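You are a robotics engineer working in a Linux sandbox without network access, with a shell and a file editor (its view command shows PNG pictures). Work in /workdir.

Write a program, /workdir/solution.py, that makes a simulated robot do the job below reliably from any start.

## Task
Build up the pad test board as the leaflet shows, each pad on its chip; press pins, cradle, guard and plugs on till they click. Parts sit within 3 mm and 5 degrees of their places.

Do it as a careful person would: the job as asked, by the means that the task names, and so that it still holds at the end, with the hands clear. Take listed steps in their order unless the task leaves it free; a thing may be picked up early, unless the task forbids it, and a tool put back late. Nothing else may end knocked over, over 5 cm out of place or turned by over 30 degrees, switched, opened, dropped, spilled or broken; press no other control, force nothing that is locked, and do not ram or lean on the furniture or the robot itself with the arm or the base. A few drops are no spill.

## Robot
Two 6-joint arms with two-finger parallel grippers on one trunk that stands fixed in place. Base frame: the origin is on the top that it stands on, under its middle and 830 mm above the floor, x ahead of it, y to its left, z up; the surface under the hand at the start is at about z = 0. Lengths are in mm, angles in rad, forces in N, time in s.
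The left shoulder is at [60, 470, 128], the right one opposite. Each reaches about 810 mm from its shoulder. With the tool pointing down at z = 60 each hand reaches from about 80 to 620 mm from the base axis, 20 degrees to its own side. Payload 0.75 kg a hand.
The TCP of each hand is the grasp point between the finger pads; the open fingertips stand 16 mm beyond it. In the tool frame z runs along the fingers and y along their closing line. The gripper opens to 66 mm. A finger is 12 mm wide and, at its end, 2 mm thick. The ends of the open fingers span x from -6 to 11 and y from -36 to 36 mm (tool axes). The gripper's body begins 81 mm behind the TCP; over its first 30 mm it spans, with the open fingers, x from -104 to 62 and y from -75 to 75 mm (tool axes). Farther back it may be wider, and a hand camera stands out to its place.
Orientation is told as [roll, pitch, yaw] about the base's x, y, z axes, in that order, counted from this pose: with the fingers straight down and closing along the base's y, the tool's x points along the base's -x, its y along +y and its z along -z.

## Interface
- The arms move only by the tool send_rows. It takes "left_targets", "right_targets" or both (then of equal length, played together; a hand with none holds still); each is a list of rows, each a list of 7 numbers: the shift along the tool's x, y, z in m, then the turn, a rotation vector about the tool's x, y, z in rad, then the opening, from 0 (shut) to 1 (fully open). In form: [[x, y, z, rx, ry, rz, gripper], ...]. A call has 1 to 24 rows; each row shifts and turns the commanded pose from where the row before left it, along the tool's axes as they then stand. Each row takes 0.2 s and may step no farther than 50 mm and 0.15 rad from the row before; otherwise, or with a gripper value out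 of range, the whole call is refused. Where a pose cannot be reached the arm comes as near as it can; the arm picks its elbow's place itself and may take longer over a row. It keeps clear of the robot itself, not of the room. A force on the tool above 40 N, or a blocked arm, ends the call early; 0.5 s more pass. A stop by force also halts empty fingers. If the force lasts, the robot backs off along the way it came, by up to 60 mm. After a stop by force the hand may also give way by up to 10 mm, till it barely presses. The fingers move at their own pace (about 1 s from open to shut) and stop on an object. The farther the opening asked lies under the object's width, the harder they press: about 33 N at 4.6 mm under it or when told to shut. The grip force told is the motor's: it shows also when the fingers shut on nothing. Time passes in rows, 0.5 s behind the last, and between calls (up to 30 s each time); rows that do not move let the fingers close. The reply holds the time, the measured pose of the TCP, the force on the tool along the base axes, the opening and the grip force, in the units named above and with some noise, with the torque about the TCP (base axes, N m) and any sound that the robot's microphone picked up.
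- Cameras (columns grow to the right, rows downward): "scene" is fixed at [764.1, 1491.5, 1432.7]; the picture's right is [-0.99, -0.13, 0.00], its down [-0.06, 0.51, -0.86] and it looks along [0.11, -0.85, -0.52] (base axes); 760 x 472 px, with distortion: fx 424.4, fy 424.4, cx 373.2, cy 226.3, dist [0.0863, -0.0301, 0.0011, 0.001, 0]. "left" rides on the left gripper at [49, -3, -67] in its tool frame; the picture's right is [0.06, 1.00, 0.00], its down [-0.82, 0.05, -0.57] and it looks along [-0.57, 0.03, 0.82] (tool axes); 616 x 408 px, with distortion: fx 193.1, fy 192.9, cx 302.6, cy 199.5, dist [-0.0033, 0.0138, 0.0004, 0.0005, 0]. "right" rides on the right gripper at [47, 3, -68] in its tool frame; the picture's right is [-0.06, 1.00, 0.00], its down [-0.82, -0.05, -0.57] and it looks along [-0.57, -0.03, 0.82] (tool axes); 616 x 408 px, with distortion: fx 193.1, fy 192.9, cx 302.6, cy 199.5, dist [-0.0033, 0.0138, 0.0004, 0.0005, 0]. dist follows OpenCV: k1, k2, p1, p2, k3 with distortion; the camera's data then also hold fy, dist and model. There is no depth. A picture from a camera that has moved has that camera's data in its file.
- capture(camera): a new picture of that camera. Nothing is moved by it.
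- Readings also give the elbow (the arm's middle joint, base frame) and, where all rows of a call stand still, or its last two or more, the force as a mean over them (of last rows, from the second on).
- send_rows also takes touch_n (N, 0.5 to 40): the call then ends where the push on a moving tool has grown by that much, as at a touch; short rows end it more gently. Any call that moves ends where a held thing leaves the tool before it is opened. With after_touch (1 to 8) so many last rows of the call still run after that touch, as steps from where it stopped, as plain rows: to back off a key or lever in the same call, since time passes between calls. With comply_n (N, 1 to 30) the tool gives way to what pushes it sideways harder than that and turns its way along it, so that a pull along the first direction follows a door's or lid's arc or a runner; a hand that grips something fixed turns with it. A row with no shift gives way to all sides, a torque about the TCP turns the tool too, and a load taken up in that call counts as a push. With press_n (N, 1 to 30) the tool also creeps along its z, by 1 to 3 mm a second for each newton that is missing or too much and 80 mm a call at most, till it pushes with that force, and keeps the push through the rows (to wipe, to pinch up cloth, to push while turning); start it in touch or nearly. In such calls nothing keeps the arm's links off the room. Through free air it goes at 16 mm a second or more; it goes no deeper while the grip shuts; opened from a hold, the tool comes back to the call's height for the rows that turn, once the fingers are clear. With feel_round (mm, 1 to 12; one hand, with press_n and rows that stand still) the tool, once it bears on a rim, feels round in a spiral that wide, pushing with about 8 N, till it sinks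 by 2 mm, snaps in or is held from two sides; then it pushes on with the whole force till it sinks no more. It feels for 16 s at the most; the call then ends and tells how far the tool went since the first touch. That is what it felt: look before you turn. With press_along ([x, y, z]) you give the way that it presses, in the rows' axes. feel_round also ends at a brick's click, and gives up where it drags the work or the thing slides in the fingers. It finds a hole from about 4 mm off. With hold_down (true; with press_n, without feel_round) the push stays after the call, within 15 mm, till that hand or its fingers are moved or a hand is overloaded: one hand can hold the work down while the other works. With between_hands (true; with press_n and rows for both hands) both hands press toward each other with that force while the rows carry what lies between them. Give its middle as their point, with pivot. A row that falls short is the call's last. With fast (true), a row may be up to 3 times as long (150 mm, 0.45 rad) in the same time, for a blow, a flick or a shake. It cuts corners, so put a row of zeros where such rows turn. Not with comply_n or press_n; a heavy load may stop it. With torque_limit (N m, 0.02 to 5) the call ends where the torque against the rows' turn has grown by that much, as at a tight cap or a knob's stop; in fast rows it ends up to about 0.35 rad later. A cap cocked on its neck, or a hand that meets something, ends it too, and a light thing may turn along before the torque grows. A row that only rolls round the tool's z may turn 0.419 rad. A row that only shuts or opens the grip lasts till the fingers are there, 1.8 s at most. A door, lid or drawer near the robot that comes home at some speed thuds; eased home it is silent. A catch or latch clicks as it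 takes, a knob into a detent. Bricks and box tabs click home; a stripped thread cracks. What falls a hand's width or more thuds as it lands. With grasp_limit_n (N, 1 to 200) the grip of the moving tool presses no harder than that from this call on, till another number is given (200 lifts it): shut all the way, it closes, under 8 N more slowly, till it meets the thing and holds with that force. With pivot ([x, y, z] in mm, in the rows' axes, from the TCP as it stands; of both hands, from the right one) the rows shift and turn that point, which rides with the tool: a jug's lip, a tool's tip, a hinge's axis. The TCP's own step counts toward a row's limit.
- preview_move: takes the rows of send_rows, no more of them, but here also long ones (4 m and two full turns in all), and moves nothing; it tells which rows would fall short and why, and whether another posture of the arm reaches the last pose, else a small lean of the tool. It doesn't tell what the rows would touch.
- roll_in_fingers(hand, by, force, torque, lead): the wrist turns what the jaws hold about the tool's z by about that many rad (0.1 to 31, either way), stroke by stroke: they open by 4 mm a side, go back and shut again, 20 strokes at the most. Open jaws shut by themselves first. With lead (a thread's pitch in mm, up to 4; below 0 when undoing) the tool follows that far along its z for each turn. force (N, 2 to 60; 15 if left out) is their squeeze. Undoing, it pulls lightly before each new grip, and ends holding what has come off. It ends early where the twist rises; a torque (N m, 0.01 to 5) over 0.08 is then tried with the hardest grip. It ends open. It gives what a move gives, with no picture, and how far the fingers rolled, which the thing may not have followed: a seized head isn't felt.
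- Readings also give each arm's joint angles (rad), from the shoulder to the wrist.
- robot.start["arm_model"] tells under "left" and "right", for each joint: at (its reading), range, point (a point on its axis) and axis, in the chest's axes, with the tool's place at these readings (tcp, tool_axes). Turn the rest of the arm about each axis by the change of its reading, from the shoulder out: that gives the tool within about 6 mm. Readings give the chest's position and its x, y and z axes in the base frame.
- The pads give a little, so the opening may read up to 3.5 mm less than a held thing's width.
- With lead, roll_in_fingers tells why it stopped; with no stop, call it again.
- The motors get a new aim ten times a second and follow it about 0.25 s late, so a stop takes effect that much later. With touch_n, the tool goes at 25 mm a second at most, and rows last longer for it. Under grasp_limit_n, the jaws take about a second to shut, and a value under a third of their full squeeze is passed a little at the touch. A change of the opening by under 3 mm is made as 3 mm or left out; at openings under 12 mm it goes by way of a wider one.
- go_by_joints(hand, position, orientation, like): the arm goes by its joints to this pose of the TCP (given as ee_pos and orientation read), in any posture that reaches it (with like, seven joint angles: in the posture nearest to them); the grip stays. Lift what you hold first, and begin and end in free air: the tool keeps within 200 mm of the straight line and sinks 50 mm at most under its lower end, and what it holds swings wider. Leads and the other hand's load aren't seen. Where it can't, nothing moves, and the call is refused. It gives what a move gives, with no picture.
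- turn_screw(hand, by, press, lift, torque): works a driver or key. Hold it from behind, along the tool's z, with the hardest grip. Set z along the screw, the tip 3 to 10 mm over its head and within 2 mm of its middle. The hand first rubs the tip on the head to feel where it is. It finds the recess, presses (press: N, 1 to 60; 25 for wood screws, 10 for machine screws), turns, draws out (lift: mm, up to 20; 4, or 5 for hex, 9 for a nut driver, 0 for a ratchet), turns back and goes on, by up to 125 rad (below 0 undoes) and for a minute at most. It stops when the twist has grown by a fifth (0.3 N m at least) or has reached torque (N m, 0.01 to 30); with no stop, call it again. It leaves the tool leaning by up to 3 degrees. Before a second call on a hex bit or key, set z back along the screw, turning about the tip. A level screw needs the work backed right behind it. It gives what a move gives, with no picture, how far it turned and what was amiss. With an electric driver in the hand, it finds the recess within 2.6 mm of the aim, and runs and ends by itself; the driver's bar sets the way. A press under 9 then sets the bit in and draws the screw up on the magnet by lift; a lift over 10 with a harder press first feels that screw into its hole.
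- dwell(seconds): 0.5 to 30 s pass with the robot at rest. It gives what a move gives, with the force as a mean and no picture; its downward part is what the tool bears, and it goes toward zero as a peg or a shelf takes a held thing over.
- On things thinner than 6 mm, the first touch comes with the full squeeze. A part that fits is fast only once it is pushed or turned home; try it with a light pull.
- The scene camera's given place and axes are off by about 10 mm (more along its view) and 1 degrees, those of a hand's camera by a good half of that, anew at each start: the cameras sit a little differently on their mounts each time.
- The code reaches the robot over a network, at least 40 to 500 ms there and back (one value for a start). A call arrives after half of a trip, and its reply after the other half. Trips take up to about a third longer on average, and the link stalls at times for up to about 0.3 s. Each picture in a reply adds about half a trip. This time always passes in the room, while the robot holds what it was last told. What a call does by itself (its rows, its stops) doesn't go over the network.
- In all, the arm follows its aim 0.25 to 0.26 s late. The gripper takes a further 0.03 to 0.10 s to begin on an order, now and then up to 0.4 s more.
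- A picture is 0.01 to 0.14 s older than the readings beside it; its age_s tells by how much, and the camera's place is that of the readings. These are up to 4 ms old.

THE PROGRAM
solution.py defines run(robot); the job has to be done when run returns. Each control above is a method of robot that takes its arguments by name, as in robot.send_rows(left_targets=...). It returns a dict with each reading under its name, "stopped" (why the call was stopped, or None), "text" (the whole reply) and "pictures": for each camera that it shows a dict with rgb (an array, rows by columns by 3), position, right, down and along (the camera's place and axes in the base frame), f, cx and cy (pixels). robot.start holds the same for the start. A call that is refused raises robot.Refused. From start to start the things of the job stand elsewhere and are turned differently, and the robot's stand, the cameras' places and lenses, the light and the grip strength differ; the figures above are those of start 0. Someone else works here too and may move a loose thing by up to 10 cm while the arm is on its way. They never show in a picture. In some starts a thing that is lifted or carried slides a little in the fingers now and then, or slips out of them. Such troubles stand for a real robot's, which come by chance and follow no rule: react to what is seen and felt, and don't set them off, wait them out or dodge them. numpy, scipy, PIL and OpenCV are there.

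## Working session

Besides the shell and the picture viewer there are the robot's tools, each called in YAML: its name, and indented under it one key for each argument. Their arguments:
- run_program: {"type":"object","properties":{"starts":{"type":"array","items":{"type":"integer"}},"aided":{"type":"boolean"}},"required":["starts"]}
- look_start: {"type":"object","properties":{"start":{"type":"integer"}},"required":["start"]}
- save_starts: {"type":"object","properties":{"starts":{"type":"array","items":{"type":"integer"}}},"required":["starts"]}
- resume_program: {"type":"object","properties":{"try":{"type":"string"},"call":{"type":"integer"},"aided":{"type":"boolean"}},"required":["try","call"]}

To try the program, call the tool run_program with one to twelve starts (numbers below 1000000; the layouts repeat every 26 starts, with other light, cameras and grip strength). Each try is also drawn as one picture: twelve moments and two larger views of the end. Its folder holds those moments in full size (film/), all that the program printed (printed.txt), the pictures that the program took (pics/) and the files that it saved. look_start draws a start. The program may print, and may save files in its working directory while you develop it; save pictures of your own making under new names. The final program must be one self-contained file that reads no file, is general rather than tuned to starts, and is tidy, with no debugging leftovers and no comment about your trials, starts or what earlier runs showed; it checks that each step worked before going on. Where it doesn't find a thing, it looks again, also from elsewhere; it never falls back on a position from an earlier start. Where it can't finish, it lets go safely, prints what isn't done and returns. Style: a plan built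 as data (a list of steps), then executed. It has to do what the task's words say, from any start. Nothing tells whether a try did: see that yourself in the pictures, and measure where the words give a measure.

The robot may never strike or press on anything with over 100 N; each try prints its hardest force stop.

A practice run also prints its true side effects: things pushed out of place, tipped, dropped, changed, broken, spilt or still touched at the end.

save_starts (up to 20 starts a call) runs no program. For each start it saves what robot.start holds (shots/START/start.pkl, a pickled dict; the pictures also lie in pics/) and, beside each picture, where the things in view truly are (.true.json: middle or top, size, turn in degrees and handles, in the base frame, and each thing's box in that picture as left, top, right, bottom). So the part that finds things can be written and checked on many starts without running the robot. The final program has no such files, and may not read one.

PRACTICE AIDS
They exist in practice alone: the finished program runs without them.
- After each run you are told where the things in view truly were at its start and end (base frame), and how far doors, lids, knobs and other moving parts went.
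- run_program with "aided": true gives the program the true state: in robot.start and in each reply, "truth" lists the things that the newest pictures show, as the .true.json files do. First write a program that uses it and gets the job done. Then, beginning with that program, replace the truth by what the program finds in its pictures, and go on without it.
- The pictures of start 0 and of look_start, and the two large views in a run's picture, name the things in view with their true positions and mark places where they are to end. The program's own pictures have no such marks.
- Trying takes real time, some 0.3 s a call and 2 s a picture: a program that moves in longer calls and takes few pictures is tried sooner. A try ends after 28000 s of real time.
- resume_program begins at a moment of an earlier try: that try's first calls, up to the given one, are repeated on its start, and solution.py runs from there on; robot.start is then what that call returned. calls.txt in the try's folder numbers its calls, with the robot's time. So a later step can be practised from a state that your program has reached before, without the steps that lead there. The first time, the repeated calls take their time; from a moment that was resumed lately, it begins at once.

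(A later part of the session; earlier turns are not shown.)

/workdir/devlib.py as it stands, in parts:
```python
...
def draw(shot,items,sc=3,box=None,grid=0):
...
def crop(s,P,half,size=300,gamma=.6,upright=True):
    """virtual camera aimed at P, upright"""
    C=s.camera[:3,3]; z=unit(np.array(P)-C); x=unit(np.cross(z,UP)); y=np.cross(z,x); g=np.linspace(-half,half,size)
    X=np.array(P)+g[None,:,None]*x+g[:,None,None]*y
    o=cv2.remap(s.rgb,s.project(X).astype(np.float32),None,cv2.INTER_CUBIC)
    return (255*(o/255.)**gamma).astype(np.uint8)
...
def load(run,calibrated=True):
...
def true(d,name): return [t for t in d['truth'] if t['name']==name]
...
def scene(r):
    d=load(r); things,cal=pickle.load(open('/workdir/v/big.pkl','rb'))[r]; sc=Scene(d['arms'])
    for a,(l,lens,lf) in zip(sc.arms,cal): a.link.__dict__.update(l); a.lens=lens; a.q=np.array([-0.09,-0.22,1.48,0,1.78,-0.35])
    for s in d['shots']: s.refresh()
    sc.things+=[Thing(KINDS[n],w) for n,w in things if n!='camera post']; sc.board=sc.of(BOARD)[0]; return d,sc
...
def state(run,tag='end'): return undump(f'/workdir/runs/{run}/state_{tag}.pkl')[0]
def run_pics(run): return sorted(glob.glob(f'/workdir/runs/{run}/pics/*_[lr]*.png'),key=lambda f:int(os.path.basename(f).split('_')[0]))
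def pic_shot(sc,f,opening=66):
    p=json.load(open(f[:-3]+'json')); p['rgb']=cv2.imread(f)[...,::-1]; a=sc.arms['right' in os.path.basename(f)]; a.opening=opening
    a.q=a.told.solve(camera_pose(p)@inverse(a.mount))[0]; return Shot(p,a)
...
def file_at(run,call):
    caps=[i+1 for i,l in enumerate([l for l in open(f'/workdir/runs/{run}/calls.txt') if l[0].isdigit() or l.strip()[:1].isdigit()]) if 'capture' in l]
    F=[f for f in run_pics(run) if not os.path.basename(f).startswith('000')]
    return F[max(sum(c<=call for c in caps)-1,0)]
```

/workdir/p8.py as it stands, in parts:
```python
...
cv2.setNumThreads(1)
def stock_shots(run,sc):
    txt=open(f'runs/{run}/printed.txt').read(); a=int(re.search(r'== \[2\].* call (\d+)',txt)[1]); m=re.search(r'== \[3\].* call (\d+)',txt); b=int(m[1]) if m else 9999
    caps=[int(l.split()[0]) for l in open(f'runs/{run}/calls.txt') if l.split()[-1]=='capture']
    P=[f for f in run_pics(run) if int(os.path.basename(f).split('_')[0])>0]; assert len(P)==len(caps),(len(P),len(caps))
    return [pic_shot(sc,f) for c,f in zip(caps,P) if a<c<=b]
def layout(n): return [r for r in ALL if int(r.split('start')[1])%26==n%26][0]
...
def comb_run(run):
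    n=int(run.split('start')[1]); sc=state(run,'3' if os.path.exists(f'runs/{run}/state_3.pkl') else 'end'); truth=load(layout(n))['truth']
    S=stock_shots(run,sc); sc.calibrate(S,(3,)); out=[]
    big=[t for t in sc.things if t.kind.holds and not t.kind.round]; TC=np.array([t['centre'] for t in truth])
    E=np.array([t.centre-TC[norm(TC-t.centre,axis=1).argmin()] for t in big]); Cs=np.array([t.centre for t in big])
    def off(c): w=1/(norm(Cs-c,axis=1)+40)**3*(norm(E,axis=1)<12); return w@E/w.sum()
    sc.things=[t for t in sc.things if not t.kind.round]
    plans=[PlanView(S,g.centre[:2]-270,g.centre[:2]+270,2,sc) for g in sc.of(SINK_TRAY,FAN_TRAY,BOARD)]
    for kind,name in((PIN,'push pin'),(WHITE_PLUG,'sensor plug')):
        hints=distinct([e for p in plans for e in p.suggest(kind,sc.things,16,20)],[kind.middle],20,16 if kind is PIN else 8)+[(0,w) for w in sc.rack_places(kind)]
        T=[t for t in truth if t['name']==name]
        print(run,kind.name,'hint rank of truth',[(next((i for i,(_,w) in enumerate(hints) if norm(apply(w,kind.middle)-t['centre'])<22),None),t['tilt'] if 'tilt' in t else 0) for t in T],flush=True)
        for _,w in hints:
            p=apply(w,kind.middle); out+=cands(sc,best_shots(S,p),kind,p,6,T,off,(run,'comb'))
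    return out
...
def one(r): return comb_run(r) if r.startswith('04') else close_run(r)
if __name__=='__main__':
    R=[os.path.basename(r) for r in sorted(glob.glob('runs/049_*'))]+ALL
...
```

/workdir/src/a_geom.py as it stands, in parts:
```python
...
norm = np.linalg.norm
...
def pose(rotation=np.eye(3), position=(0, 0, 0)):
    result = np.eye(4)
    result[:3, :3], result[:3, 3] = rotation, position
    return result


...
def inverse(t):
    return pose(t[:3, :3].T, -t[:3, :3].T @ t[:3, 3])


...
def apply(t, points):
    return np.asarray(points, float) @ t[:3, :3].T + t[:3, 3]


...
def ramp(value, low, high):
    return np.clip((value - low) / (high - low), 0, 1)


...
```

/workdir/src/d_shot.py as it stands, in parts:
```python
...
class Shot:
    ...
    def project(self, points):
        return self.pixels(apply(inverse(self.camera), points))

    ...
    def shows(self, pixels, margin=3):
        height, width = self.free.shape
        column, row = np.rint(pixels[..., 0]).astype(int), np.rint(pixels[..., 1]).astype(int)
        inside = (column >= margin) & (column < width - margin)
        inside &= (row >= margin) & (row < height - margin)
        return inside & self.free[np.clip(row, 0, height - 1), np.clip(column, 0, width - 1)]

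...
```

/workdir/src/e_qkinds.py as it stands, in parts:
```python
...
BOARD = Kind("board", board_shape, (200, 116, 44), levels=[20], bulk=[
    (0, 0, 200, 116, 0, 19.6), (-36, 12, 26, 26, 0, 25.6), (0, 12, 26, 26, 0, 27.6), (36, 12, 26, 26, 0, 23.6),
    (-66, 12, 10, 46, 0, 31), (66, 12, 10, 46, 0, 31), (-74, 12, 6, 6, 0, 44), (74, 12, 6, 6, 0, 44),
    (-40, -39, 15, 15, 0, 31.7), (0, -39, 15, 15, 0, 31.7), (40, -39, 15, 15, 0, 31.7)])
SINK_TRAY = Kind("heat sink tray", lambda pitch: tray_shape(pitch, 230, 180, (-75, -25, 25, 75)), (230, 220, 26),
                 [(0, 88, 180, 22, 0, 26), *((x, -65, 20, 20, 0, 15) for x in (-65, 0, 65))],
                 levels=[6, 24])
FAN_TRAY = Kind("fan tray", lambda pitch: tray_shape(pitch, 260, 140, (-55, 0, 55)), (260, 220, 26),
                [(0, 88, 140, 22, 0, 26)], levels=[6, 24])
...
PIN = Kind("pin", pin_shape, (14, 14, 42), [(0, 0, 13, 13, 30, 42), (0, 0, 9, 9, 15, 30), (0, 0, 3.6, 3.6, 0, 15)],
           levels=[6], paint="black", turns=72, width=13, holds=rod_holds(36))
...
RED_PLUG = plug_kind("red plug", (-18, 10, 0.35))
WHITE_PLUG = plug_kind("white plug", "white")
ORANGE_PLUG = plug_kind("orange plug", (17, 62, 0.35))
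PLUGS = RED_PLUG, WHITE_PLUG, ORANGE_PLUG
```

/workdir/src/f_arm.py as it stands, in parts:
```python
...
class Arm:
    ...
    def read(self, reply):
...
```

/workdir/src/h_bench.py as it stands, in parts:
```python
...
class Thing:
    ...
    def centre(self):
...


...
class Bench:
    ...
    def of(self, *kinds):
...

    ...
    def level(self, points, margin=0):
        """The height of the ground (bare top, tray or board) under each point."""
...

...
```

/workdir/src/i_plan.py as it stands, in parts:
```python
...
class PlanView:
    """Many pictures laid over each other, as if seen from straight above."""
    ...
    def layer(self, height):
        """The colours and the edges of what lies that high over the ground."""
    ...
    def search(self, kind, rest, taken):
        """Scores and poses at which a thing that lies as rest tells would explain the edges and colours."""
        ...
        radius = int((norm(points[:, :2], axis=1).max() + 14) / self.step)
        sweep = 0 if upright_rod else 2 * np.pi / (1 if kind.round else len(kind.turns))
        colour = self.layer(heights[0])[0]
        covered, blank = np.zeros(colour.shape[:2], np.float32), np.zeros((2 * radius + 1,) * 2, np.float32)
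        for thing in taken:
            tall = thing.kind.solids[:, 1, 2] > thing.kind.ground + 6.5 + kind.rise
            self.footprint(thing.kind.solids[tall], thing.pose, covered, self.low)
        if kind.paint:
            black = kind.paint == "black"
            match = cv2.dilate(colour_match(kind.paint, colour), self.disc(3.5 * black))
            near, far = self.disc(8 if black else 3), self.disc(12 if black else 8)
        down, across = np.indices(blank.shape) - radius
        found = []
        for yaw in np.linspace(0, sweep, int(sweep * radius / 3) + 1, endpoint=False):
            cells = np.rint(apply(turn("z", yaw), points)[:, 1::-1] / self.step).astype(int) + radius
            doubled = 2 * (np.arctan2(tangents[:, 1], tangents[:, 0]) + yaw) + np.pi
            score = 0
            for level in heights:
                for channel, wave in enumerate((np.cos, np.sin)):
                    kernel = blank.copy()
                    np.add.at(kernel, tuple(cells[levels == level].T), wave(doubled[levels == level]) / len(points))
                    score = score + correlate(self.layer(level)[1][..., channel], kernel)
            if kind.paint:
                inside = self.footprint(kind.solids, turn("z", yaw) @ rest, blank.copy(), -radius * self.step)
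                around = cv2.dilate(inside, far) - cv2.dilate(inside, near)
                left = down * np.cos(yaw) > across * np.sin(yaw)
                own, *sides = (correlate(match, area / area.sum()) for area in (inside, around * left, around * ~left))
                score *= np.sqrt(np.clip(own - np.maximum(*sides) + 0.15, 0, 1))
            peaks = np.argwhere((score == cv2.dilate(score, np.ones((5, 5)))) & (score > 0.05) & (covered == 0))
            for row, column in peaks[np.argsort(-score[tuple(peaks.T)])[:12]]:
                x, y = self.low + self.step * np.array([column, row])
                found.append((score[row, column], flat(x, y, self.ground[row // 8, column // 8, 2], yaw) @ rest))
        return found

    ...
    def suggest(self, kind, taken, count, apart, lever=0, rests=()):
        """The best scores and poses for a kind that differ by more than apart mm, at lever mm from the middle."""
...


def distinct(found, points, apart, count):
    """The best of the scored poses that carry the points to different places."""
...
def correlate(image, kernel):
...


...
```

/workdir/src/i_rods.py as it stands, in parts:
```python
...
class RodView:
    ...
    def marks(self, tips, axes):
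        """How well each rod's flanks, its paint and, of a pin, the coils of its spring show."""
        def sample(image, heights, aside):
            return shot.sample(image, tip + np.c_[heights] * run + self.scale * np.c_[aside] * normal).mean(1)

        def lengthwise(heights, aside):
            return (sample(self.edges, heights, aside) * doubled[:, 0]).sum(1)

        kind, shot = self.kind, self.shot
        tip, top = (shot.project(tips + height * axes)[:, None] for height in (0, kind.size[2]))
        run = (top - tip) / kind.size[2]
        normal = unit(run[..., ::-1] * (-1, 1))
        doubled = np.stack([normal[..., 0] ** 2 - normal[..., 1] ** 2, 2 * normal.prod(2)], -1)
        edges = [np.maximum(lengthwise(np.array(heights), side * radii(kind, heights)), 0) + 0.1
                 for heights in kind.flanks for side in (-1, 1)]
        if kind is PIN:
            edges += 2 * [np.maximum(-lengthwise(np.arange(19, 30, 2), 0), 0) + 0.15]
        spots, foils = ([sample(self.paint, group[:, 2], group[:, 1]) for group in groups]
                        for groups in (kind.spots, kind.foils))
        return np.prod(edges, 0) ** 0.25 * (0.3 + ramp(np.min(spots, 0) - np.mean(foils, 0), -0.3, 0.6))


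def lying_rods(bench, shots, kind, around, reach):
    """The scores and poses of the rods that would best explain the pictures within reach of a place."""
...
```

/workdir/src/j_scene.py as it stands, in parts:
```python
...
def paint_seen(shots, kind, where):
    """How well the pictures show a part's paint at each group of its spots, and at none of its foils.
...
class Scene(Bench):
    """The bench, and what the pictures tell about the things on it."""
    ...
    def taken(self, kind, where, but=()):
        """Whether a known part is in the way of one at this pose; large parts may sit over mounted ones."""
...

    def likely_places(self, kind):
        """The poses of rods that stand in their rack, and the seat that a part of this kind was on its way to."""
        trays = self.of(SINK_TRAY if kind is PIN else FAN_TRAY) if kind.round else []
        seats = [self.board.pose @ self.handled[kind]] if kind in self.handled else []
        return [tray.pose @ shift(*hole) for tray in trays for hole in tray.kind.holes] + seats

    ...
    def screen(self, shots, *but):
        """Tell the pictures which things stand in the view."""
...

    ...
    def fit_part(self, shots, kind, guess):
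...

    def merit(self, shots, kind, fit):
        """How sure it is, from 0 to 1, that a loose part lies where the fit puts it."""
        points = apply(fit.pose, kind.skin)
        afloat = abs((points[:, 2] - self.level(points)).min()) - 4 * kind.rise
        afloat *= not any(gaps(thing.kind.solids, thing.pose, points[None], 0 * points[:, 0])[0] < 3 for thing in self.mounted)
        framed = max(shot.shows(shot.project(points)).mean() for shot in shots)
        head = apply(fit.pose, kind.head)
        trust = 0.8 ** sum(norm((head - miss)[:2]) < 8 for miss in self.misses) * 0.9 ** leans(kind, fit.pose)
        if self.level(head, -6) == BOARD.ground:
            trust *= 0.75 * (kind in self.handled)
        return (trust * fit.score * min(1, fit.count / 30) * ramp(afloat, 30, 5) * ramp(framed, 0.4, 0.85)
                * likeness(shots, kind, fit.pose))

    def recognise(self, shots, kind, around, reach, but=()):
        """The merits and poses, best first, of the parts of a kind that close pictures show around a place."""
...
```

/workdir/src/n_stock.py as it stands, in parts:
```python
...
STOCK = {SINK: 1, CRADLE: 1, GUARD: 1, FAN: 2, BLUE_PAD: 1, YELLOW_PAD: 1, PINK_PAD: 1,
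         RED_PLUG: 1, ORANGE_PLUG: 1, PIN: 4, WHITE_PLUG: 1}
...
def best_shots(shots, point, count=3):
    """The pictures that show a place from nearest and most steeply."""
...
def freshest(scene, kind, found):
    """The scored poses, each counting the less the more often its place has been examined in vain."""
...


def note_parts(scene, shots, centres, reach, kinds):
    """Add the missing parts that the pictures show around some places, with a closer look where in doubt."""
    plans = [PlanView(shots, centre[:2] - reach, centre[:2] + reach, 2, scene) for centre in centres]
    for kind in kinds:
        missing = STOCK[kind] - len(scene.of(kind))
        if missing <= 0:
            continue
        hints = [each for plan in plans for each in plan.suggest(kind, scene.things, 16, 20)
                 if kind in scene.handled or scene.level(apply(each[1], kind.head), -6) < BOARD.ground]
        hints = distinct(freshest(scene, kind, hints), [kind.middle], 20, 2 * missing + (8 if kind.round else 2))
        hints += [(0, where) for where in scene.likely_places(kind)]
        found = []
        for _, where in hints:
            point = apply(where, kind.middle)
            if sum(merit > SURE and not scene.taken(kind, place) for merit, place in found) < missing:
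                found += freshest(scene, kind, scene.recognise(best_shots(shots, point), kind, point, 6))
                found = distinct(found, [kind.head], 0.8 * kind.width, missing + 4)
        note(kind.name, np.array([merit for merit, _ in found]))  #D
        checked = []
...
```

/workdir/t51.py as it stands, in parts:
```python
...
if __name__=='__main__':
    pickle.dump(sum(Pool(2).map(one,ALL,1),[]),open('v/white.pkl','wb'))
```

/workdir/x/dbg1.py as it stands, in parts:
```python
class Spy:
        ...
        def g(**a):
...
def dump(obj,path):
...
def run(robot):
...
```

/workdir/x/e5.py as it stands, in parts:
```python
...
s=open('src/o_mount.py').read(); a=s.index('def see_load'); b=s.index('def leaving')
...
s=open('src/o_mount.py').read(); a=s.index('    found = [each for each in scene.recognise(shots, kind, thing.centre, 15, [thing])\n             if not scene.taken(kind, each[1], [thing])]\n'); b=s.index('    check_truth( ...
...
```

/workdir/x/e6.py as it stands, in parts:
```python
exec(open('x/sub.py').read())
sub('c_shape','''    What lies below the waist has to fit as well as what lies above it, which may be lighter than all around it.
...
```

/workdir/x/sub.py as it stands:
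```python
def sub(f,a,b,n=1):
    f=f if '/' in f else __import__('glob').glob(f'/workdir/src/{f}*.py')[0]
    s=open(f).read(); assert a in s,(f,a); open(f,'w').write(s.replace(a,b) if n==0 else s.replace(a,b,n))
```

```bash
cd /workdir && cat > p10.py <<'EOF'
# white plug search from the comb shots of full runs: rank of the true plug among hints, merits
from devlib import *
import re,sys
from multiprocessing import Pool
cv2.setNumThreads(1)
_s=open('p8.py').read(); exec(_s[_s.index('def stock_shots'):_s.index('ZS=')])
def truth_of(n):
    if n%26==3: n=2629
    for f in glob.glob('shots/*/pics/000_scene.true.json'):
        pass
    try: return load(layout(n))['truth']
    except IndexError: return None
def setup(run):
    sc=state(run,'3'); sc.__dict__={**Scene(sc.arms).__dict__,**sc.__dict__}
    txt=open(f'runs/{run}/printed.txt').read(); b=int(re.search(r'#(\d+) heat sink \[',txt)[1]); a=int(re.search(r'== \[2\].* call (\d+)',txt)[1])
    caps=[int(l.split()[0]) for l in open(f'runs/{run}/calls.txt') if l.split()[-1]=='capture']
    P=[f for f in run_pics(run) if int(os.path.basename(f).split('_')[0])>0]
    S=[pic_shot(sc,f) for c,f in zip(caps,P) if a<c<=b]
    return sc,S,txt
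def true_white(run,txt):
    # the place where it was finally taken from is known only roughly; use the layout's truth less the red and orange ones
    sc=state(run,'3'); T=truth_of(int(run.split('start')[1]))
    if T is None: return None
    P=[np.array(t['centre']) for t in T if t['name']=='sensor plug']
    for k in (RED_PLUG,ORANGE_PLUG):
        for t in sc.of(k):
            P=[p for p in P if norm(p-t.centre)>25]
    return P[0] if len(P)==1 else None
def one(run):
    try:
        sc,S,txt=setup(run); w=true_white(run,txt)
    except Exception as e: print(run,'skip',repr(e)[:60]); return
    if w is None: print(run,'no truth'); return
    sc.things=[t for t in sc.things if t.kind is not WHITE_PLUG]; kind=WHITE_PLUG
    plans=[PlanView(S,g.centre[:2]-270,g.centre[:2]+270,2,sc) for g in sc.of(SINK_TRAY,FAN_TRAY,BOARD)]
    hints=[e for p in plans for e in p.suggest(kind,sc.things,60,20) if sc.level(apply(e[1],kind.head),-6)<BOARD.ground]
    hints=distinct(hints,[kind.middle],20,60); pts=[apply(h[1],kind.middle) for h in hints]
    r=[i for i,p in enumerate(pts) if norm((p-w)[:2])<22]
    m=sc.recognise(best_shots(S,w),kind,w,6)
    B=lambda p:apply(inverse(sc.board.pose),p)
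    nb=[int((np.abs(B(p))[:2]<(122,80)).all()) for p in pts[:12]]
    print(run,'true',w,'in fan tray',apply(inverse(sc.of(FAN_TRAY)[0].pose),w).round(),'rank',r[:1],'score',[round(float(hints[i][0]),2) for i in r[:1]],'top',round(float(hints[0][0]),2),round(float(hints[9][0]),2),'near board',''.join(map(str,nb)),'merit',[round(float(x[0]),2) for x in m[:1]],flush=True)
    return run,w,[(s,p) for (s,_),p in zip(hints,pts)]
RUNS=[os.path.basename(os.path.dirname(f)) for f in sorted(glob.glob('runs/0[456]*/state_3.pkl')) if int(f[5:8])>=49 and os.path.exists(f.replace('_3','_0'))]
if __name__=='__main__':
    R=Pool(2).map(one,RUNS,1); pickle.dump([r for r in R if r],open('v/white.pkl','wb'))
EOF
time python p10.py
```

```text
049_start11 true [389. 245.   6.] in fan tray [-91. 134.   6.] rank [0] score [0.6] top 0.6 0.27 near board 010010001100 merit [0.62]
049_start14 true [ 353. -289.   14.] in fan tray [95. 74. 14.] rank [1] score [0.39] top 0.39 0.33 near board 000100000000 merit [0.55]
049_start20 true [646. 102.   6.] in fan tray [-120. -149.    6.] rank [0] score [0.59] top 0.59 0.28 near board 011010110000 merit [0.61]
049_start2 true [ 259. -275.   14.] in fan tray [26. -3. 14.] rank [7] score [0.34] top 0.44 0.33 near board 001011101011 merit [0.57]
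049_start23 true [744. 210.   7.] in fan tray [  38. -144.    7.] rank [0] score [0.6] top 0.6 0.33 near board 000001010000 merit [0.56]
049_start5 true [588. 351.  14.] in fan tray [106.  62.  14.] rank [0] score [0.42] top 0.42 0.27 near board 000100001011 merit [0.64]
049_start9 true [685. 148.   6.] in fan tray [ -56. -139.    6.] rank [0] score [0.55] top 0.55 0.34 near board 000100100000 merit [0.59]
050_start0 true [346. 126.  14.] in fan tray [-113. -102.   14.] rank [13] score [0.3] top 0.44 0.33 near board 010000000001 merit [0.46]
050_start20 true [646. 102.   6.] in fan tray [-120. -150.    6.] rank [0] score [0.7] top 0.7 0.32 near board 001010001011 merit [0.54]
052_start2627 true [328. 155.  14.] in fan tray [ 50. -99.  14.] rank [1] score [0.42] top 0.43 0.34 near board 000100011100 merit [0.65]
052_start2630 true [680. 427.   7.] in fan tray [138.  61.   7.] rank [0] score [0.61] top 0.61 0.29 near board 001111011001 merit [0.66]
053_start2607 true [ 319. -179.   14.] in fan tray [-65.  56.  14.] rank [2] score [0.37] top 0.43 0.33 near board 010000101001 merit [0.52]
053_start2653 true [328. 155.  14.] in fan tray [ 50. -98.  14.] rank [0] score [0.43] top 0.43 0.29 near board 000000100000 merit [0.67]
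053_start2656 true [680. 427.   7.] in fan tray [137.  61.   7.] rank [0] score [0.66] top 0.66 0.29 near board 011111001110 merit [0.68]
055_start2608 true [274. 198.  14.] in fan tray [103. -93.  14.] rank [2] score [0.39] top 0.4 0.31 near board 110101111000 merit [0.66]
055_start2610 true [587. 444.  14.] in fan tray [131.  86.  14.] rank [1] score [0.39] top 0.39 0.29 near board 001010000100 merit [0.67]
055_start2629 no truth
055_start2632 true [310. -46.   6.] in fan tray [-150.    4.    6.] rank [0] score [0.63] top 0.63 0.31 near board 110010110100 merit [0.73]
055_start2674 no truth
059_start2600 true [346. 126.  14.] in fan tray [-113. -102.   14.] rank [18] score [0.27] top 0.45 0.32 near board 001010110110 merit [0.58]
059_start2605 true [588. 351.  14.] in fan tray [105.  62.  14.] rank [6] score [0.3] top 0.37 0.29 near board 101001011100 merit [0.08]
059_start2609 true [685. 148.   6.] in fan tray [ -56. -139.    6.] rank [0] score [0.55] top 0.55 0.33 near board 010000001000 merit [0.73]
059_start2621 no truth
061_start2602 true [ 259. -275.   14.] in fan tray [26. -4. 14.] rank [4] score [0.37] top 0.43 0.34 near board 001000011110 merit [0.62]
059_start2624 true [499. 199.  16.] in fan tray [-150.   21.   16.] rank [0] score [0.63] top 0.63 0.3 near board 001001010011 merit [0.71]
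061_start2612 true [ 81. 128.  14.] in fan tray [89. 89. 14.] rank [1] score [0.34] top 0.43 0.28 near board 000101011110 merit [0.57]
061_start2613 true [397. 194.  14.] in fan tray [-118.   83.   14.] rank [34] score [0.22] top 0.48 0.3 near board 010001010000 merit [0.05]
061_start2635 true [685. 148.   6.] in fan tray [ -55. -140.    6.] rank [0] score [0.53] top 0.53 0.33 near board 001011000011 merit [0.65]
061_start2637 true [389. 245.   6.] in fan tray [-91. 133.   6.] rank [0] score [0.64] top 0.64 0.29 near board 001111011001 merit [0.64]
061_start2748 no truth
real	1m24.275s
user	2m42.175s
sys	0m4.191s
```

```bash
cd /workdir && cat > t40.py <<'EOF'
from p10 import *
W={r[0]:r for r in pickle.load(open('v/white.pkl','rb'))}
rows=[]
for run in ['061_start2613','059_start2605','059_start2600','061_start2602','061_start2612']:
    sc,S,txt=setup(run); w=W[run][1]; B=best_shots(S,w)
    plan=PlanView(S,w[:2]-60,w[:2]+60,1,sc); c=plan.layer(6)[0][::-1]
    T=[cv2.resize(np.uint8(np.clip(c,0,255)),(260,260))]+[crop(s,w,50,260,1) for s in B[::-1]]
    p=[h[1] for h in W[run][2][:1]][0]; T.append(crop(best_shots(S,p)[-1],p,50,260,1))
    rows.append(np.hstack(T)); print(run,[int(norm(s.camera[:3,3]-w)) for s in B[::-1]])
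cv2.imwrite('v/t40.png',np.vstack(rows)[...,::-1])
EOF
python t40.py
```

```text
061_start2613 [207, 224, 244]
059_start2605 [198, 235, 218]
059_start2600 [232, 218, 209]
061_start2602 [212, 242, 218]
061_start2612 [198, 192, 250]
```

View /workdir/v/t40.png

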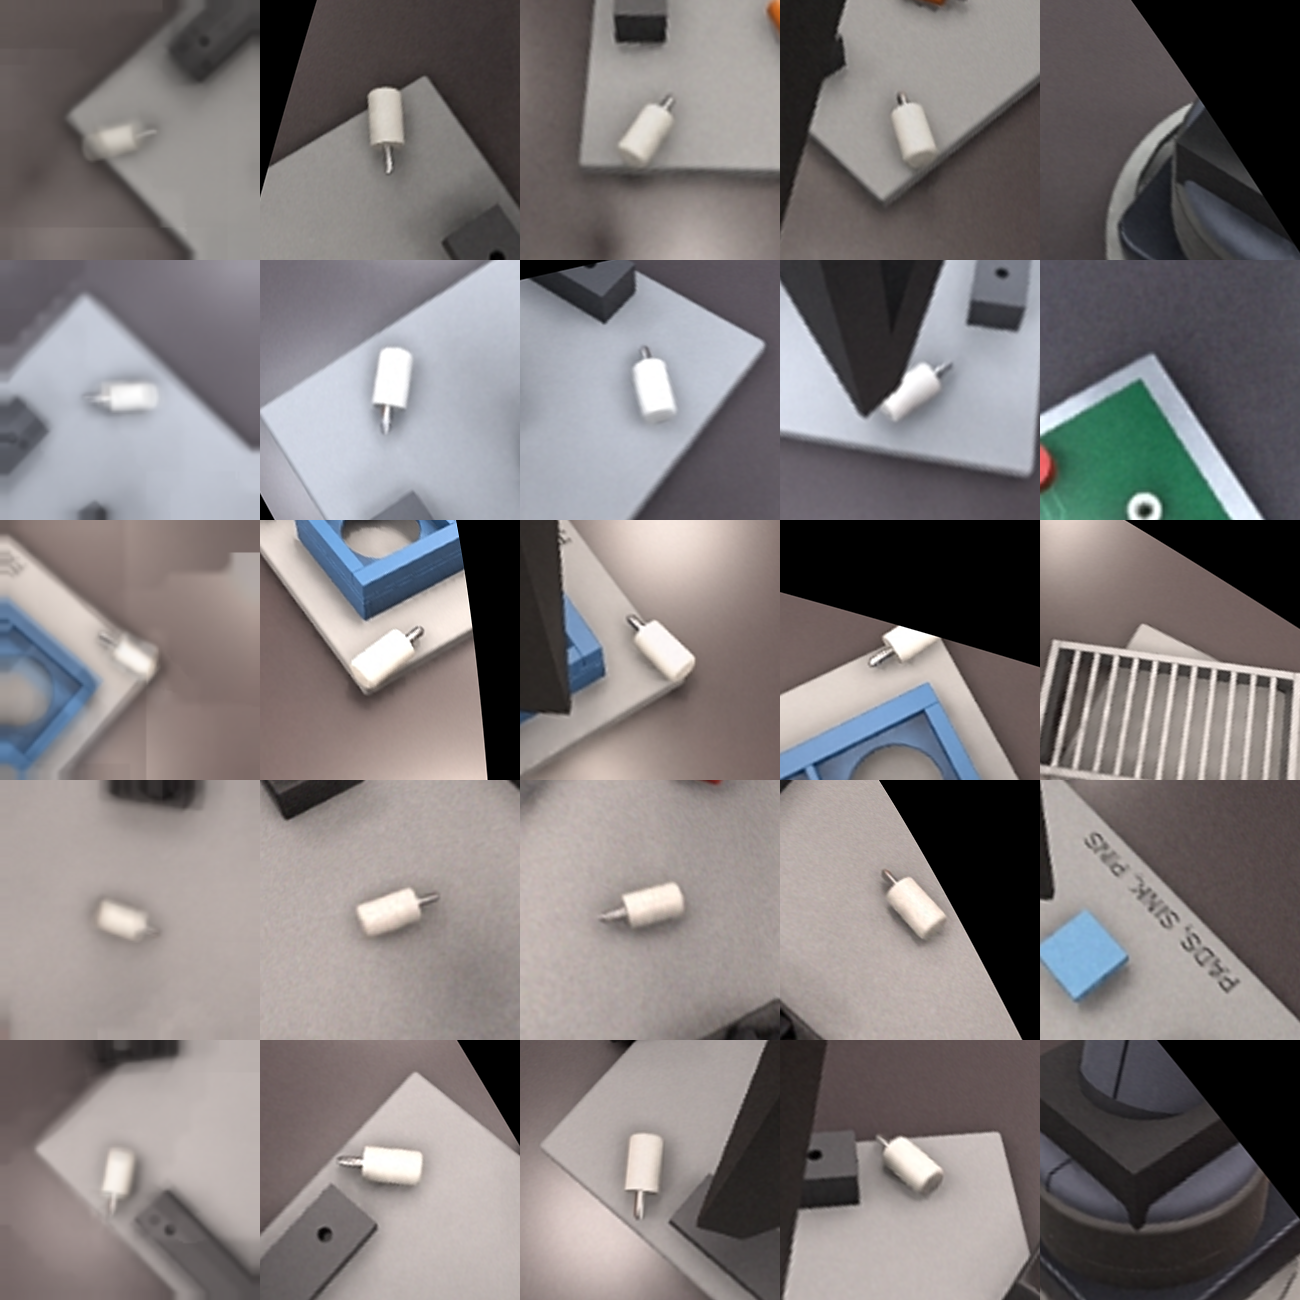

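```bash
cd /workdir && cat > t41.py <<'EOF'
from p10 import *
W={r[0]:r for r in pickle.load(open('v/white.pkl','rb'))}
rows=[]
for run in ['061_start2613','059_start2605']:
    sc,S,txt=setup(run); w=W[run][1]; B=best_shots(S,w); kind=WHITE_PLUG
    sc.things=[t for t in sc.things if t.kind is not WHITE_PLUG]
    sc.screen(B)
    L=lying_rods(sc,B,kind,w,20)
    L=distinct([e for e in L if e[0]>0.55*L[0][0]],[np.zeros(3),kind.head],5,7)
    for s,g in L:
        f=sc.fit_part(B,kind,g); print(run,round(s,2),apply(f.pose,kind.middle)-w,f.pose[:3,2],'taken',sc.taken(kind,g),'score %.2f'%f.score,f.count,'paint %.2f'%paint_seen(B,kind,f.pose),'merit %.2f'%sc.merit(B,kind,f),[round(s.shows(s.project(apply(f.pose,kind.skin))).mean(),2) for s in B])
    print([(t.kind.name,(t.centre-w).round()) for t in sc.things if norm(t.centre-w)<80])
    f=sc.fit_part(B,kind,L[0][1]); rows.append(np.hstack([cv2.resize(draw(s,[(kind.shape,f.pose)],6),(330,330)) for s in B]))
cv2.imwrite('v/t40.png',np.vstack(rows)[...,::-1])
EOF
python t41.py
```

```text
061_start2613 1.64 [-13.15   0.72  -2.29] [-0.42  0.91  0.  ] taken False score 0.25 524 paint -0.24 merit 0.02 [np.float64(1.0), np.float64(1.0), np.float64(1.0)]
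061_start2613 1.58 [  5.98 -21.75  -0.71] [-0.56  0.73  0.39] taken False score 0.26 553 paint -0.97 merit 0.00 [np.float64(1.0), np.float64(1.0), np.float64(1.0)]
061_start2613 1.55 [-12.86  14.59  -6.74] [-0.72 -0.69 -0.  ] taken False score 0.40 331 paint -0.21 merit 0.04 [np.float64(1.0), np.float64(1.0), np.float64(1.0)]
061_start2613 1.52 [  6.05 -21.12  -1.76] [-0.42  0.91 -0.01] taken False score 0.27 544 paint -1.23 merit 0.00 [np.float64(1.0), np.float64(1.0), np.float64(1.0)]
061_start2613 1.45 [ -1.98 -12.09   0.16] [-0.44  0.73  0.53] taken False score 0.35 544 paint -0.49 merit 0.00 [np.float64(1.0), np.float64(1.0), np.float64(1.0)]
061_start2613 1.41 [ -0.33 -11.41  -4.45] [-0.24  0.97 -0.01] taken False score 0.31 435 paint 0.04 merit 0.13 [np.float64(1.0), np.float64(1.0), np.float64(1.0)]
061_start2613 1.36 [  1.49 -16.2   -2.83] [ 0.77 -0.61  0.21] taken False score 0.31 537 paint -0.12 merit 0.06 [np.float64(1.0), np.float64(1.0), np.float64(1.0)]
[]
059_start2605 1.78 [10.66 15.14 -2.71] [-0.84  0.54 -0.  ] taken False score 0.17 526 paint -0.20 merit 0.02 [np.float64(1.0), np.float64(1.0), np.float64(1.0)]
059_start2605 1.62 [15.12 11.88 -4.01] [-0.88  0.48  0.01] taken False score 0.19 496 paint -0.23 merit 0.02 [np.float64(0.99), np.float64(1.0), np.float64(1.0)]
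059_start2605 1.59 [10.29 15.17 -2.05] [ 0.6  -0.8  -0.01] taken False score 0.15 502 paint -0.37 merit 0.00 [np.float64(0.88), np.float64(1.0), np.float64(1.0)]
059_start2605 1.55 [21.48  8.78  0.21] [ 0.58 -0.82 -0.  ] taken False score 0.18 541 paint -0.37 merit 0.00 [np.float64(0.84), np.float64(1.0), np.float64(1.0)]
059_start2605 1.54 [15.09 13.09  1.93] [ 0.71 -0.65  0.25] taken False score 0.20 544 paint -0.10 merit 0.05 [np.float64(0.85), np.float64(1.0), np.float64(1.0)]
059_start2605 1.53 [19.09 10.32 -2.66] [-0.88  0.47 -0.01] taken False score 0.19 521 paint -0.15 merit 0.04 [np.float64(0.96), np.float64(1.0), np.float64(1.0)]
059_start2605 1.52 [14.02 12.81 -4.97] [ 0.52 -0.85  0.01] taken False score 0.16 389 paint -0.24 merit 0.01 [np.float64(0.86), np.float64(1.0), np.float64(1.0)]
[]
```

View /workdir/v/t40.png

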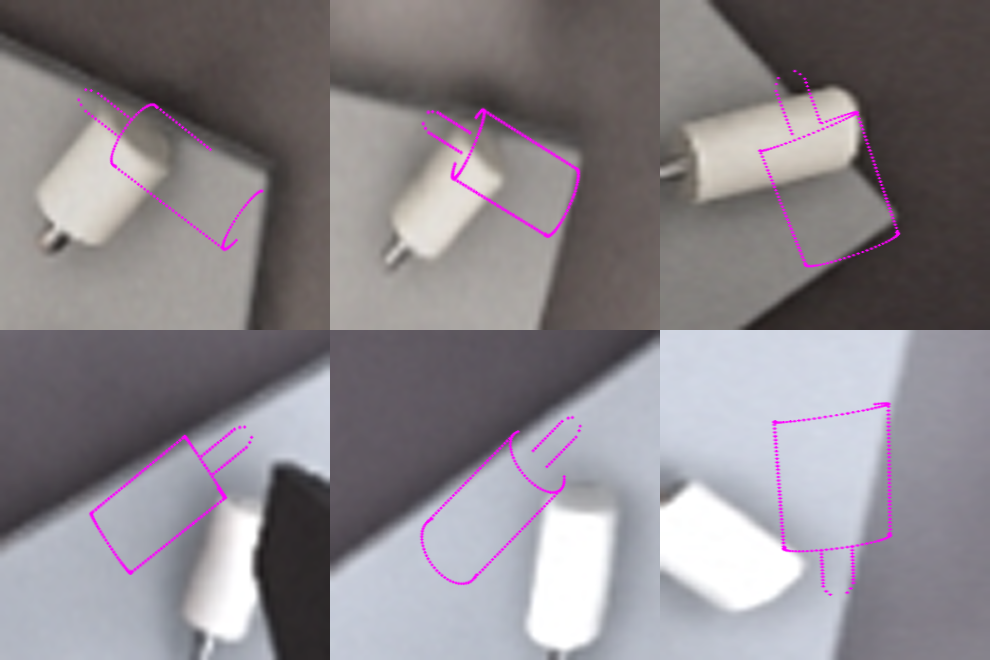

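```bash
cd /workdir && cat > /tmp/e5.py <<'EOF'
exec(open('x/sub.py').read())
sub('i_rods','''ramp(np.min(spots, 0) - np.mean(foils, 0), -0.3, 0.6))''','''ramp(np.min(spots, 0) - np.sort(foils, 0)[-2:].mean(0), -0.3, 0.6))''')
sub('i_plan','''                left = down * np.cos(yaw) > across * np.sin(yaw)
                own, *sides = (correlate(match, area / area.sum()) for area in (inside, around * left, around * ~left))
                score *= np.sqrt(np.clip(own - np.maximum(*sides) + 0.15, 0, 1))
''','''                side = np.floor((np.arctan2(down, across) - yaw) % (2 * np.pi) / np.pi * (1 + white) + white / 2) % (2 + 2 * white)
                own, *sides = (correlate(match, area / area.sum())
                               for area in [inside] + [around * (side == k) for k in np.unique(side)])
                score *= np.clip(own - np.max(sides, 0) + 0.15, 0, 1) ** (EXP if white else 0.5)
''')
sub('i_plan','''            black = kind.paint == "black"
''','''            black, white = kind.paint == "black", kind.paint == "white"
''')
EOF
python /tmp/e5.py; sed -i 's/^from devlib import \*$/from devlib import *\nimport devlib; devlib.EXP=float(os.environ.get("EXP",1))/' p10.py; python p10.py | cut -c1-14,60-
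```

```text
049_start11 tr6.] rank [0] score [0.6] top 0.6 0.22 near board 010110100010 merit [0.63]
049_start14 tr4.] rank [7] score [0.28] top 0.36 0.24 near board 100110101101 merit [0.55]
049_start2 tru.] rank [21] score [0.2] top 0.44 0.3 near board 010111111111 merit [0.57]
049_start20 tr   6.] rank [0] score [0.59] top 0.59 0.22 near board 011111011111 merit [0.61]
049_start5 tru.] rank [2] score [0.3] top 0.33 0.23 near board 010111111010 merit [0.64]
049_start23 tr   7.] rank [0] score [0.6] top 0.6 0.28 near board 001100000111 merit [0.56]
049_start9 tru  6.] rank [0] score [0.55] top 0.55 0.26 near board 010101101010 merit [0.59]
050_start0 tru 14.] rank [29] score [0.15] top 0.43 0.27 near board 010000111011 merit [0.62]
052_start2627  14.] rank [15] score [0.27] top 0.39 0.29 near board 111001011110 merit [0.61]
050_start20 tr   6.] rank [0] score [0.7] top 0.7 0.25 near board 011010111101 merit [0.53]
052_start2630   7.] rank [6] score [0.3] top 0.56 0.23 near board 011101011101 merit [0.66]
053_start2607 6.  14.] rank [11] score [0.22] top 0.4 0.23 near board 111110101100 merit [0.52]
053_start2653  14.] rank [0] score [0.29] top 0.29 0.24 near board 011101001011 merit [0.69]
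053_start2656   7.] rank [0] score [0.43] top 0.43 0.25 near board 011011111101 merit [0.68]
055_start2608  14.] rank [14] score [0.2] top 0.4 0.23 near board 111110100001 merit [0.66]
055_start2610  14.] rank [12] score [0.23] top 0.38 0.26 near board 101010011111 merit [0.67]
055_start2632 .    6.] rank [0] score [0.62] top 0.62 0.22 near board 111111011110 merit [0.72]
055_start2629 
055_start2674 
059_start2600 .   14.] rank [24] score [0.16] top 0.45 0.28 near board 011110111101 merit [0.58]
059_start2605  14.] rank [11] score [0.2] top 0.36 0.23 near board 111011111110 merit [0.51]
059_start2609 .    6.] rank [0] score [0.55] top 0.55 0.24 near board 010010111010 merit [0.73]
059_start2621 
061_start2602  14.] rank [5] score [0.3] top 0.4 0.24 near board 001110111111 merit [0.62]
059_start2624 .   16.] rank [0] score [0.63] top 0.63 0.22 near board 001111011011 merit [0.71]
061_start2612 .] rank [14] score [0.2] top 0.34 0.23 near board 111111111100 merit [0.58]
061_start2613 .   14.] rank [35] score [0.1] top 0.38 0.23 near board 111110111110 merit [0.59]
061_start2635 .    6.] rank [0] score [0.53] top 0.53 0.27 near board 011101110101 merit [0.65]
061_start2637   6.] rank [0] score [0.64] top 0.64 0.28 near board 001111100111 merit [0.64]
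061_start2748 
```

```bash
cd /workdir && cat > /tmp/e5.py <<'EOF'
exec(open('x/sub.py').read())
sub('i_plan','''score *= np.clip(own - np.max(sides, 0) + 0.15, 0, 1) ** (EXP if white else 0.5)''','''score *= np.clip(own - np.max(sides, 0) + 0.15, 0, CAP if white else 1) ** (EXP if white else 0.5)''')
EOF
python /tmp/e5.py; cat > t42.py <<'EOF'
from p10 import *
W={r[0]:r for r in pickle.load(open('v/white.pkl','rb'))}
VAR=[(1,1),(0.5,1),(0.5,0.5),(1,0.5),(1,0.35)]
def one(run):
    sc,S,txt=setup(run); w=W[run][1]; kind=WHITE_PLUG
    sc.things=[t for t in sc.things if t.kind is not WHITE_PLUG]
    plans=[PlanView(S,g.centre[:2]-270,g.centre[:2]+270,2,sc) for g in sc.of(SINK_TRAY,FAN_TRAY,BOARD)]; o=[]; T=[]
    for devlib.EXP,devlib.CAP in VAR:
        H=[e for p in plans for e in p.suggest(kind,sc.things,80,20)]
        hints=[e for e in H if sc.level(apply(e[1],kind.head),5)<BOARD.ground]
        hints=distinct(hints,[kind.middle],20,60); pts=[apply(h[1],kind.middle) for h in hints]
        r=[i for i,p in enumerate(pts) if norm((p-w)[:2])<22]; o.append(r[0] if r else 99)
        if (devlib.EXP,devlib.CAP)==(1,0.5):
            T=[cv2.resize(np.uint8(np.clip(PlanView(S,p[:2]-40,p[:2]+40,2,sc).layer(6)[0][::-1],0,255)),(100,100)) for p in pts[:12]]
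    print(run,int(w[2]),o,flush=True); return o,np.hstack(T)
R=Pool(2).map(one,[r for r in W if W[r][1][2]>10 or '2630' in r],1); print(np.mean([r[0] for r in R],0))
cv2.imwrite('v/t40.png',np.vstack([r[1] for r in R[:11]])[...,::-1])
EOF
python t42.py
```

```text
049_start14 14 [3, 0, 0, 0, 0]
049_start2 14 [5, 4, 2, 3, 1]
049_start5 14 [1, 0, 0, 0, 0]
050_start0 14 [14, 10, 6, 9, 6]
052_start2627 14 [5, 0, 0, 0, 0]
052_start2630 7 [2, 1, 0, 0, 0]
053_start2607 14 [3, 1, 0, 0, 0]
053_start2653 14 [0, 0, 0, 0, 0]
055_start2608 14 [5, 0, 0, 0, 0]
055_start2610 14 [4, 2, 0, 0, 0]
059_start2600 14 [10, 6, 4, 4, 4]
059_start2605 14 [1, 1, 0, 0, 0]
059_start2624 16 [0, 0, 0, 0, 0]
061_start2602 14 [2, 1, 0, 0, 1]
061_start2612 14 [3, 0, 0, 0, 0]
061_start2613 14 [23, 17, 13, 13, 13]
[5.06 2.69 1.56 1.81 1.56]
```

View /workdir/v/t40.png

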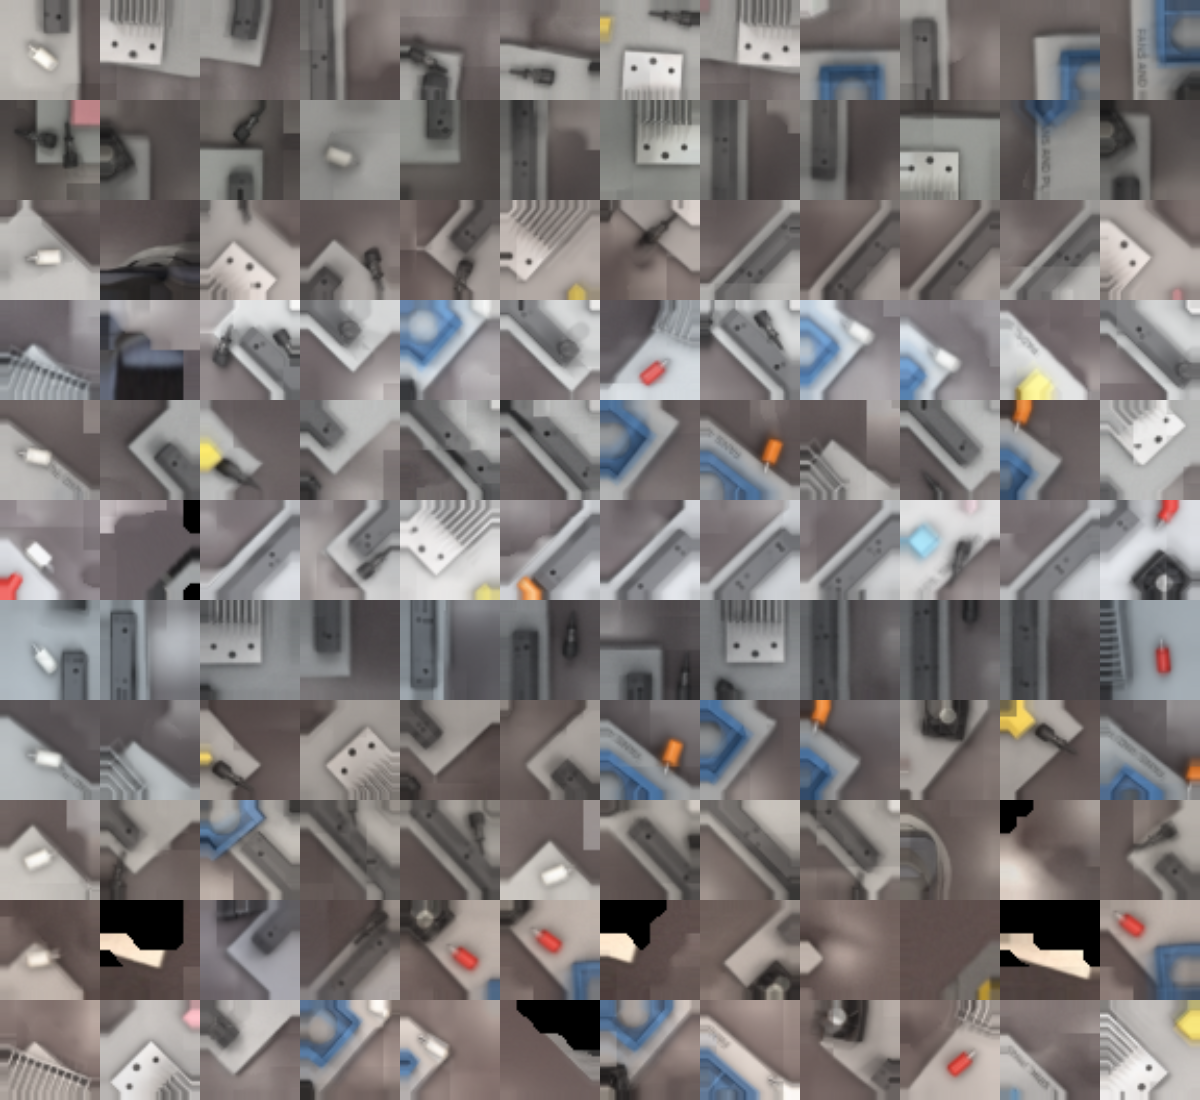

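```bash
cd /workdir && cat > /tmp/e5.py <<'EOF'
exec(open('x/sub.py').read())
sub('i_plan','''                side = np.floor((np.arctan2(down, across) - yaw) % (2 * np.pi) / np.pi * (1 + white) + white / 2) % (2 + 2 * white)
                own, *sides = (correlate(match, area / area.sum())
                               for area in [inside] + [around * (side == k) for k in np.unique(side)])
                score *= np.clip(own - np.max(sides, 0) + 0.15, 0, CAP if white else 1) ** (EXP if white else 0.5)
''','''                bearing = (np.arctan2(down, across) - yaw) / np.pi
                side = np.rint(2 * bearing) % 4 if white else np.floor(bearing) % 2
                own, *sides = (correlate(match, area / area.sum())
                               for area in [inside] + [around * (side == k) for k in np.unique(side)])
                score *= np.sqrt(np.clip(own - np.max(sides, 0) + 0.15, 0, 0.5 if white else 1))
''')
sub('n_stock','''        hints = [each for plan in plans for each in plan.suggest(kind, scene.things, 16, 20)
                 if kind in scene.handled or scene.level(apply(each[1], kind.head), -6) < BOARD.ground]
        hints = distinct(freshest(scene, kind, hints), [kind.middle], 20, 2 * missing + (8 if kind.round else 2))
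''','''        hints = [each for plan in plans for each in plan.suggest(kind, scene.things, 40, 20)
                 if kind in scene.handled or not scene.on_board(kind, each[1])]
        hints = distinct(freshest(scene, kind, hints), [kind.middle], 20, 2 * missing + (14 if kind.round else 2))
''')
sub('j_scene','''        if self.level(head, -6) == BOARD.ground:
            trust *= 0.75 * (kind in self.handled)
''','''        trust *= 0.75 * (kind in self.handled) if self.on_board(kind, fit.pose) else 1
''')
sub('j_scene','''    def likely_places(self, kind):''','''    def on_board(self, kind, where):
        return self.level(apply(where, kind.head), 3 if kind.round else -6) == BOARD.ground

    def likely_places(self, kind):''')
EOF
python /tmp/e5.py; cat > p11.py <<'EOF'
# whole stock search for rods from the comb shots of full runs, without closer looks
from p10 import *
devlib.look_closely=lambda *a:[]; devlib.note=lambda *a:None
def one(run):
    try: sc,S,txt=setup(run)
    except Exception: return
    T=truth_of(int(run.split('start')[1]))
    if T is None: return
    sc.things=[t for t in sc.things if not t.kind.round]; t0=time.time(); o=''
    merits={}; rec=sc.recognise
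    def r2(*a,**k):
        f=rec(*a,**k)
        for m,w in f: merits[w.tobytes()]=m
        return f
    sc.recognise=r2
    note_parts(sc,S,[g.centre for g in sc.of(SINK_TRAY,FAN_TRAY,BOARD)],270,[RED_PLUG,ORANGE_PLUG,PIN,WHITE_PLUG])
    for k in [RED_PLUG,ORANGE_PLUG,PIN,WHITE_PLUG]:
        P=np.array([t['centre'] for t in T if t['name']==('push pin' if k is PIN else 'sensor plug')])
        o+=' | '+k.name[:3]+' '+' '.join('%.2f%s'%(merits[t.pose.tobytes()],'' if norm(P-t.centre,axis=1).min()<22 else '!') for t in sc.of(k))+' -'*(STOCK[k]-len(sc.of(k)))
    print(run,o,int(time.time()-t0),flush=True)
if __name__=='__main__': Pool(2).map(one,[r for r in RUNS if r[:3]>='053'],1)
EOF
time python p11.py
```

```text
053_start2653  | red 0.72 | ora 0.64 | pin 0.75 0.70 0.65 0.64 | whi 0.69 56
053_start2656  | red 0.66 | ora 0.65 | pin 0.67 0.66 0.65 0.56 | whi 0.68 76
053_start2607  | red 0.61 | ora 0.60 | pin  - - - - | whi  - 163
055_start2608  | red 0.54 | ora 0.72 | pin 0.52 - - - | whi 0.66 121
055_start2610  | red 0.62 | ora 0.68 | pin 0.63 - - - | whi 0.72 129
059_start2600  | red 0.67 | ora 0.71 | pin 0.73 0.64 0.62 - | whi 0.59 136
055_start2632  | red 0.62 | ora  - | pin 0.68 0.67 0.64 - | whi 0.59! 176
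059_start2609  | red 0.71 | ora 0.58 | pin 0.80 0.66 - - | whi 0.73 136
Still running in the background as job /tmp/bash_jobs.1000/0ec440a6daae (pid 7251).
```

```bash
cd /workdir && kill -- -$(cat /tmp/bash_jobs.1000/0ec440a6daae/pid); cat /tmp/bash_jobs.1000/0ec440a6daae/stdout | tail -4; cat > t43.py <<'EOF'
from p10 import *
devlib.look_closely=lambda *a:[]
run='055_start2632'; sc,S,txt=setup(run); sc.examined=[]
T=truth_of(2632); print([t['centre'] for t in T if t['name']=='sensor plug'])
print([(t.kind.name,t.centre.round()) for t in sc.things if t.kind in PLUGS])
sc.things=[t for t in sc.things if t.kind not in PLUGS]
note_parts(sc,S,[g.centre for g in sc.of(SINK_TRAY,FAN_TRAY,BOARD)],270,[RED_PLUG,ORANGE_PLUG,WHITE_PLUG])
print([(t.kind.name,t.centre.round()) for t in sc.things if t.kind in PLUGS])
cv2.imwrite('v/t40.png',np.vstack([np.hstack([crop(s,t.centre,40,240,1) for s in best_shots(S,t.centre)]) for t in sc.things if t.kind in PLUGS])[...,::-1])
EOF
time python t43.py
```

```text
059_start2600  | red 0.67 | ora 0.71 | pin 0.73 0.64 0.62 - | whi 0.59 136
055_start2632  | red 0.62 | ora  - | pin 0.68 0.67 0.64 - | whi 0.59! 176
059_start2609  | red 0.71 | ora 0.58 | pin 0.80 0.66 - - | whi 0.73 136
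059_start2605  | red 0.56 | ora 0.63 | pin  - - - - | whi  - 158
[[259.0, 148.0, 14.0], [310.0, -46.0, 6.0], [301.0, 134.0, 9.0]]
[('red plug', array([255., 150.,  15.])), ('orange plug', array([296., 137.,  10.])), ('white plug', array([308., -42.,   7.]))]
  #0 red plug [0.62 0.37 0]
  #0 orange plug [0.55 0.27 0.23 0.21 0.2]
  #0 white plug [0.72 0.19 0 0]
[('red plug', array([254., 150.,  15.])), ('orange plug', array([296., 136.,  11.])), ('white plug', array([309., -42.,   9.]))]
real	0m39.915s
user	1m1.716s
sys	0m1.886s
```

```bash
cd /workdir && sed -i 's/; sc.examined=\[\]$//' t43.py && time python t43.py
```

```text
[[259.0, 148.0, 14.0], [310.0, -46.0, 6.0], [301.0, 134.0, 9.0]]
[('red plug', array([255., 150.,  15.])), ('orange plug', array([296., 137.,  10.])), ('white plug', array([308., -42.,   7.]))]
  #0 red plug [0.62 0.37 0]
  #0 orange plug [0.38 0.26 0.26 0.22 0.21]
  #0 white plug [0.43 0.41 0.37 0.36 0.36]
[('red plug', array([254., 150.,  15.]))]
real	0m53.247s
user	1m27.953s
sys	0m2.217s
```

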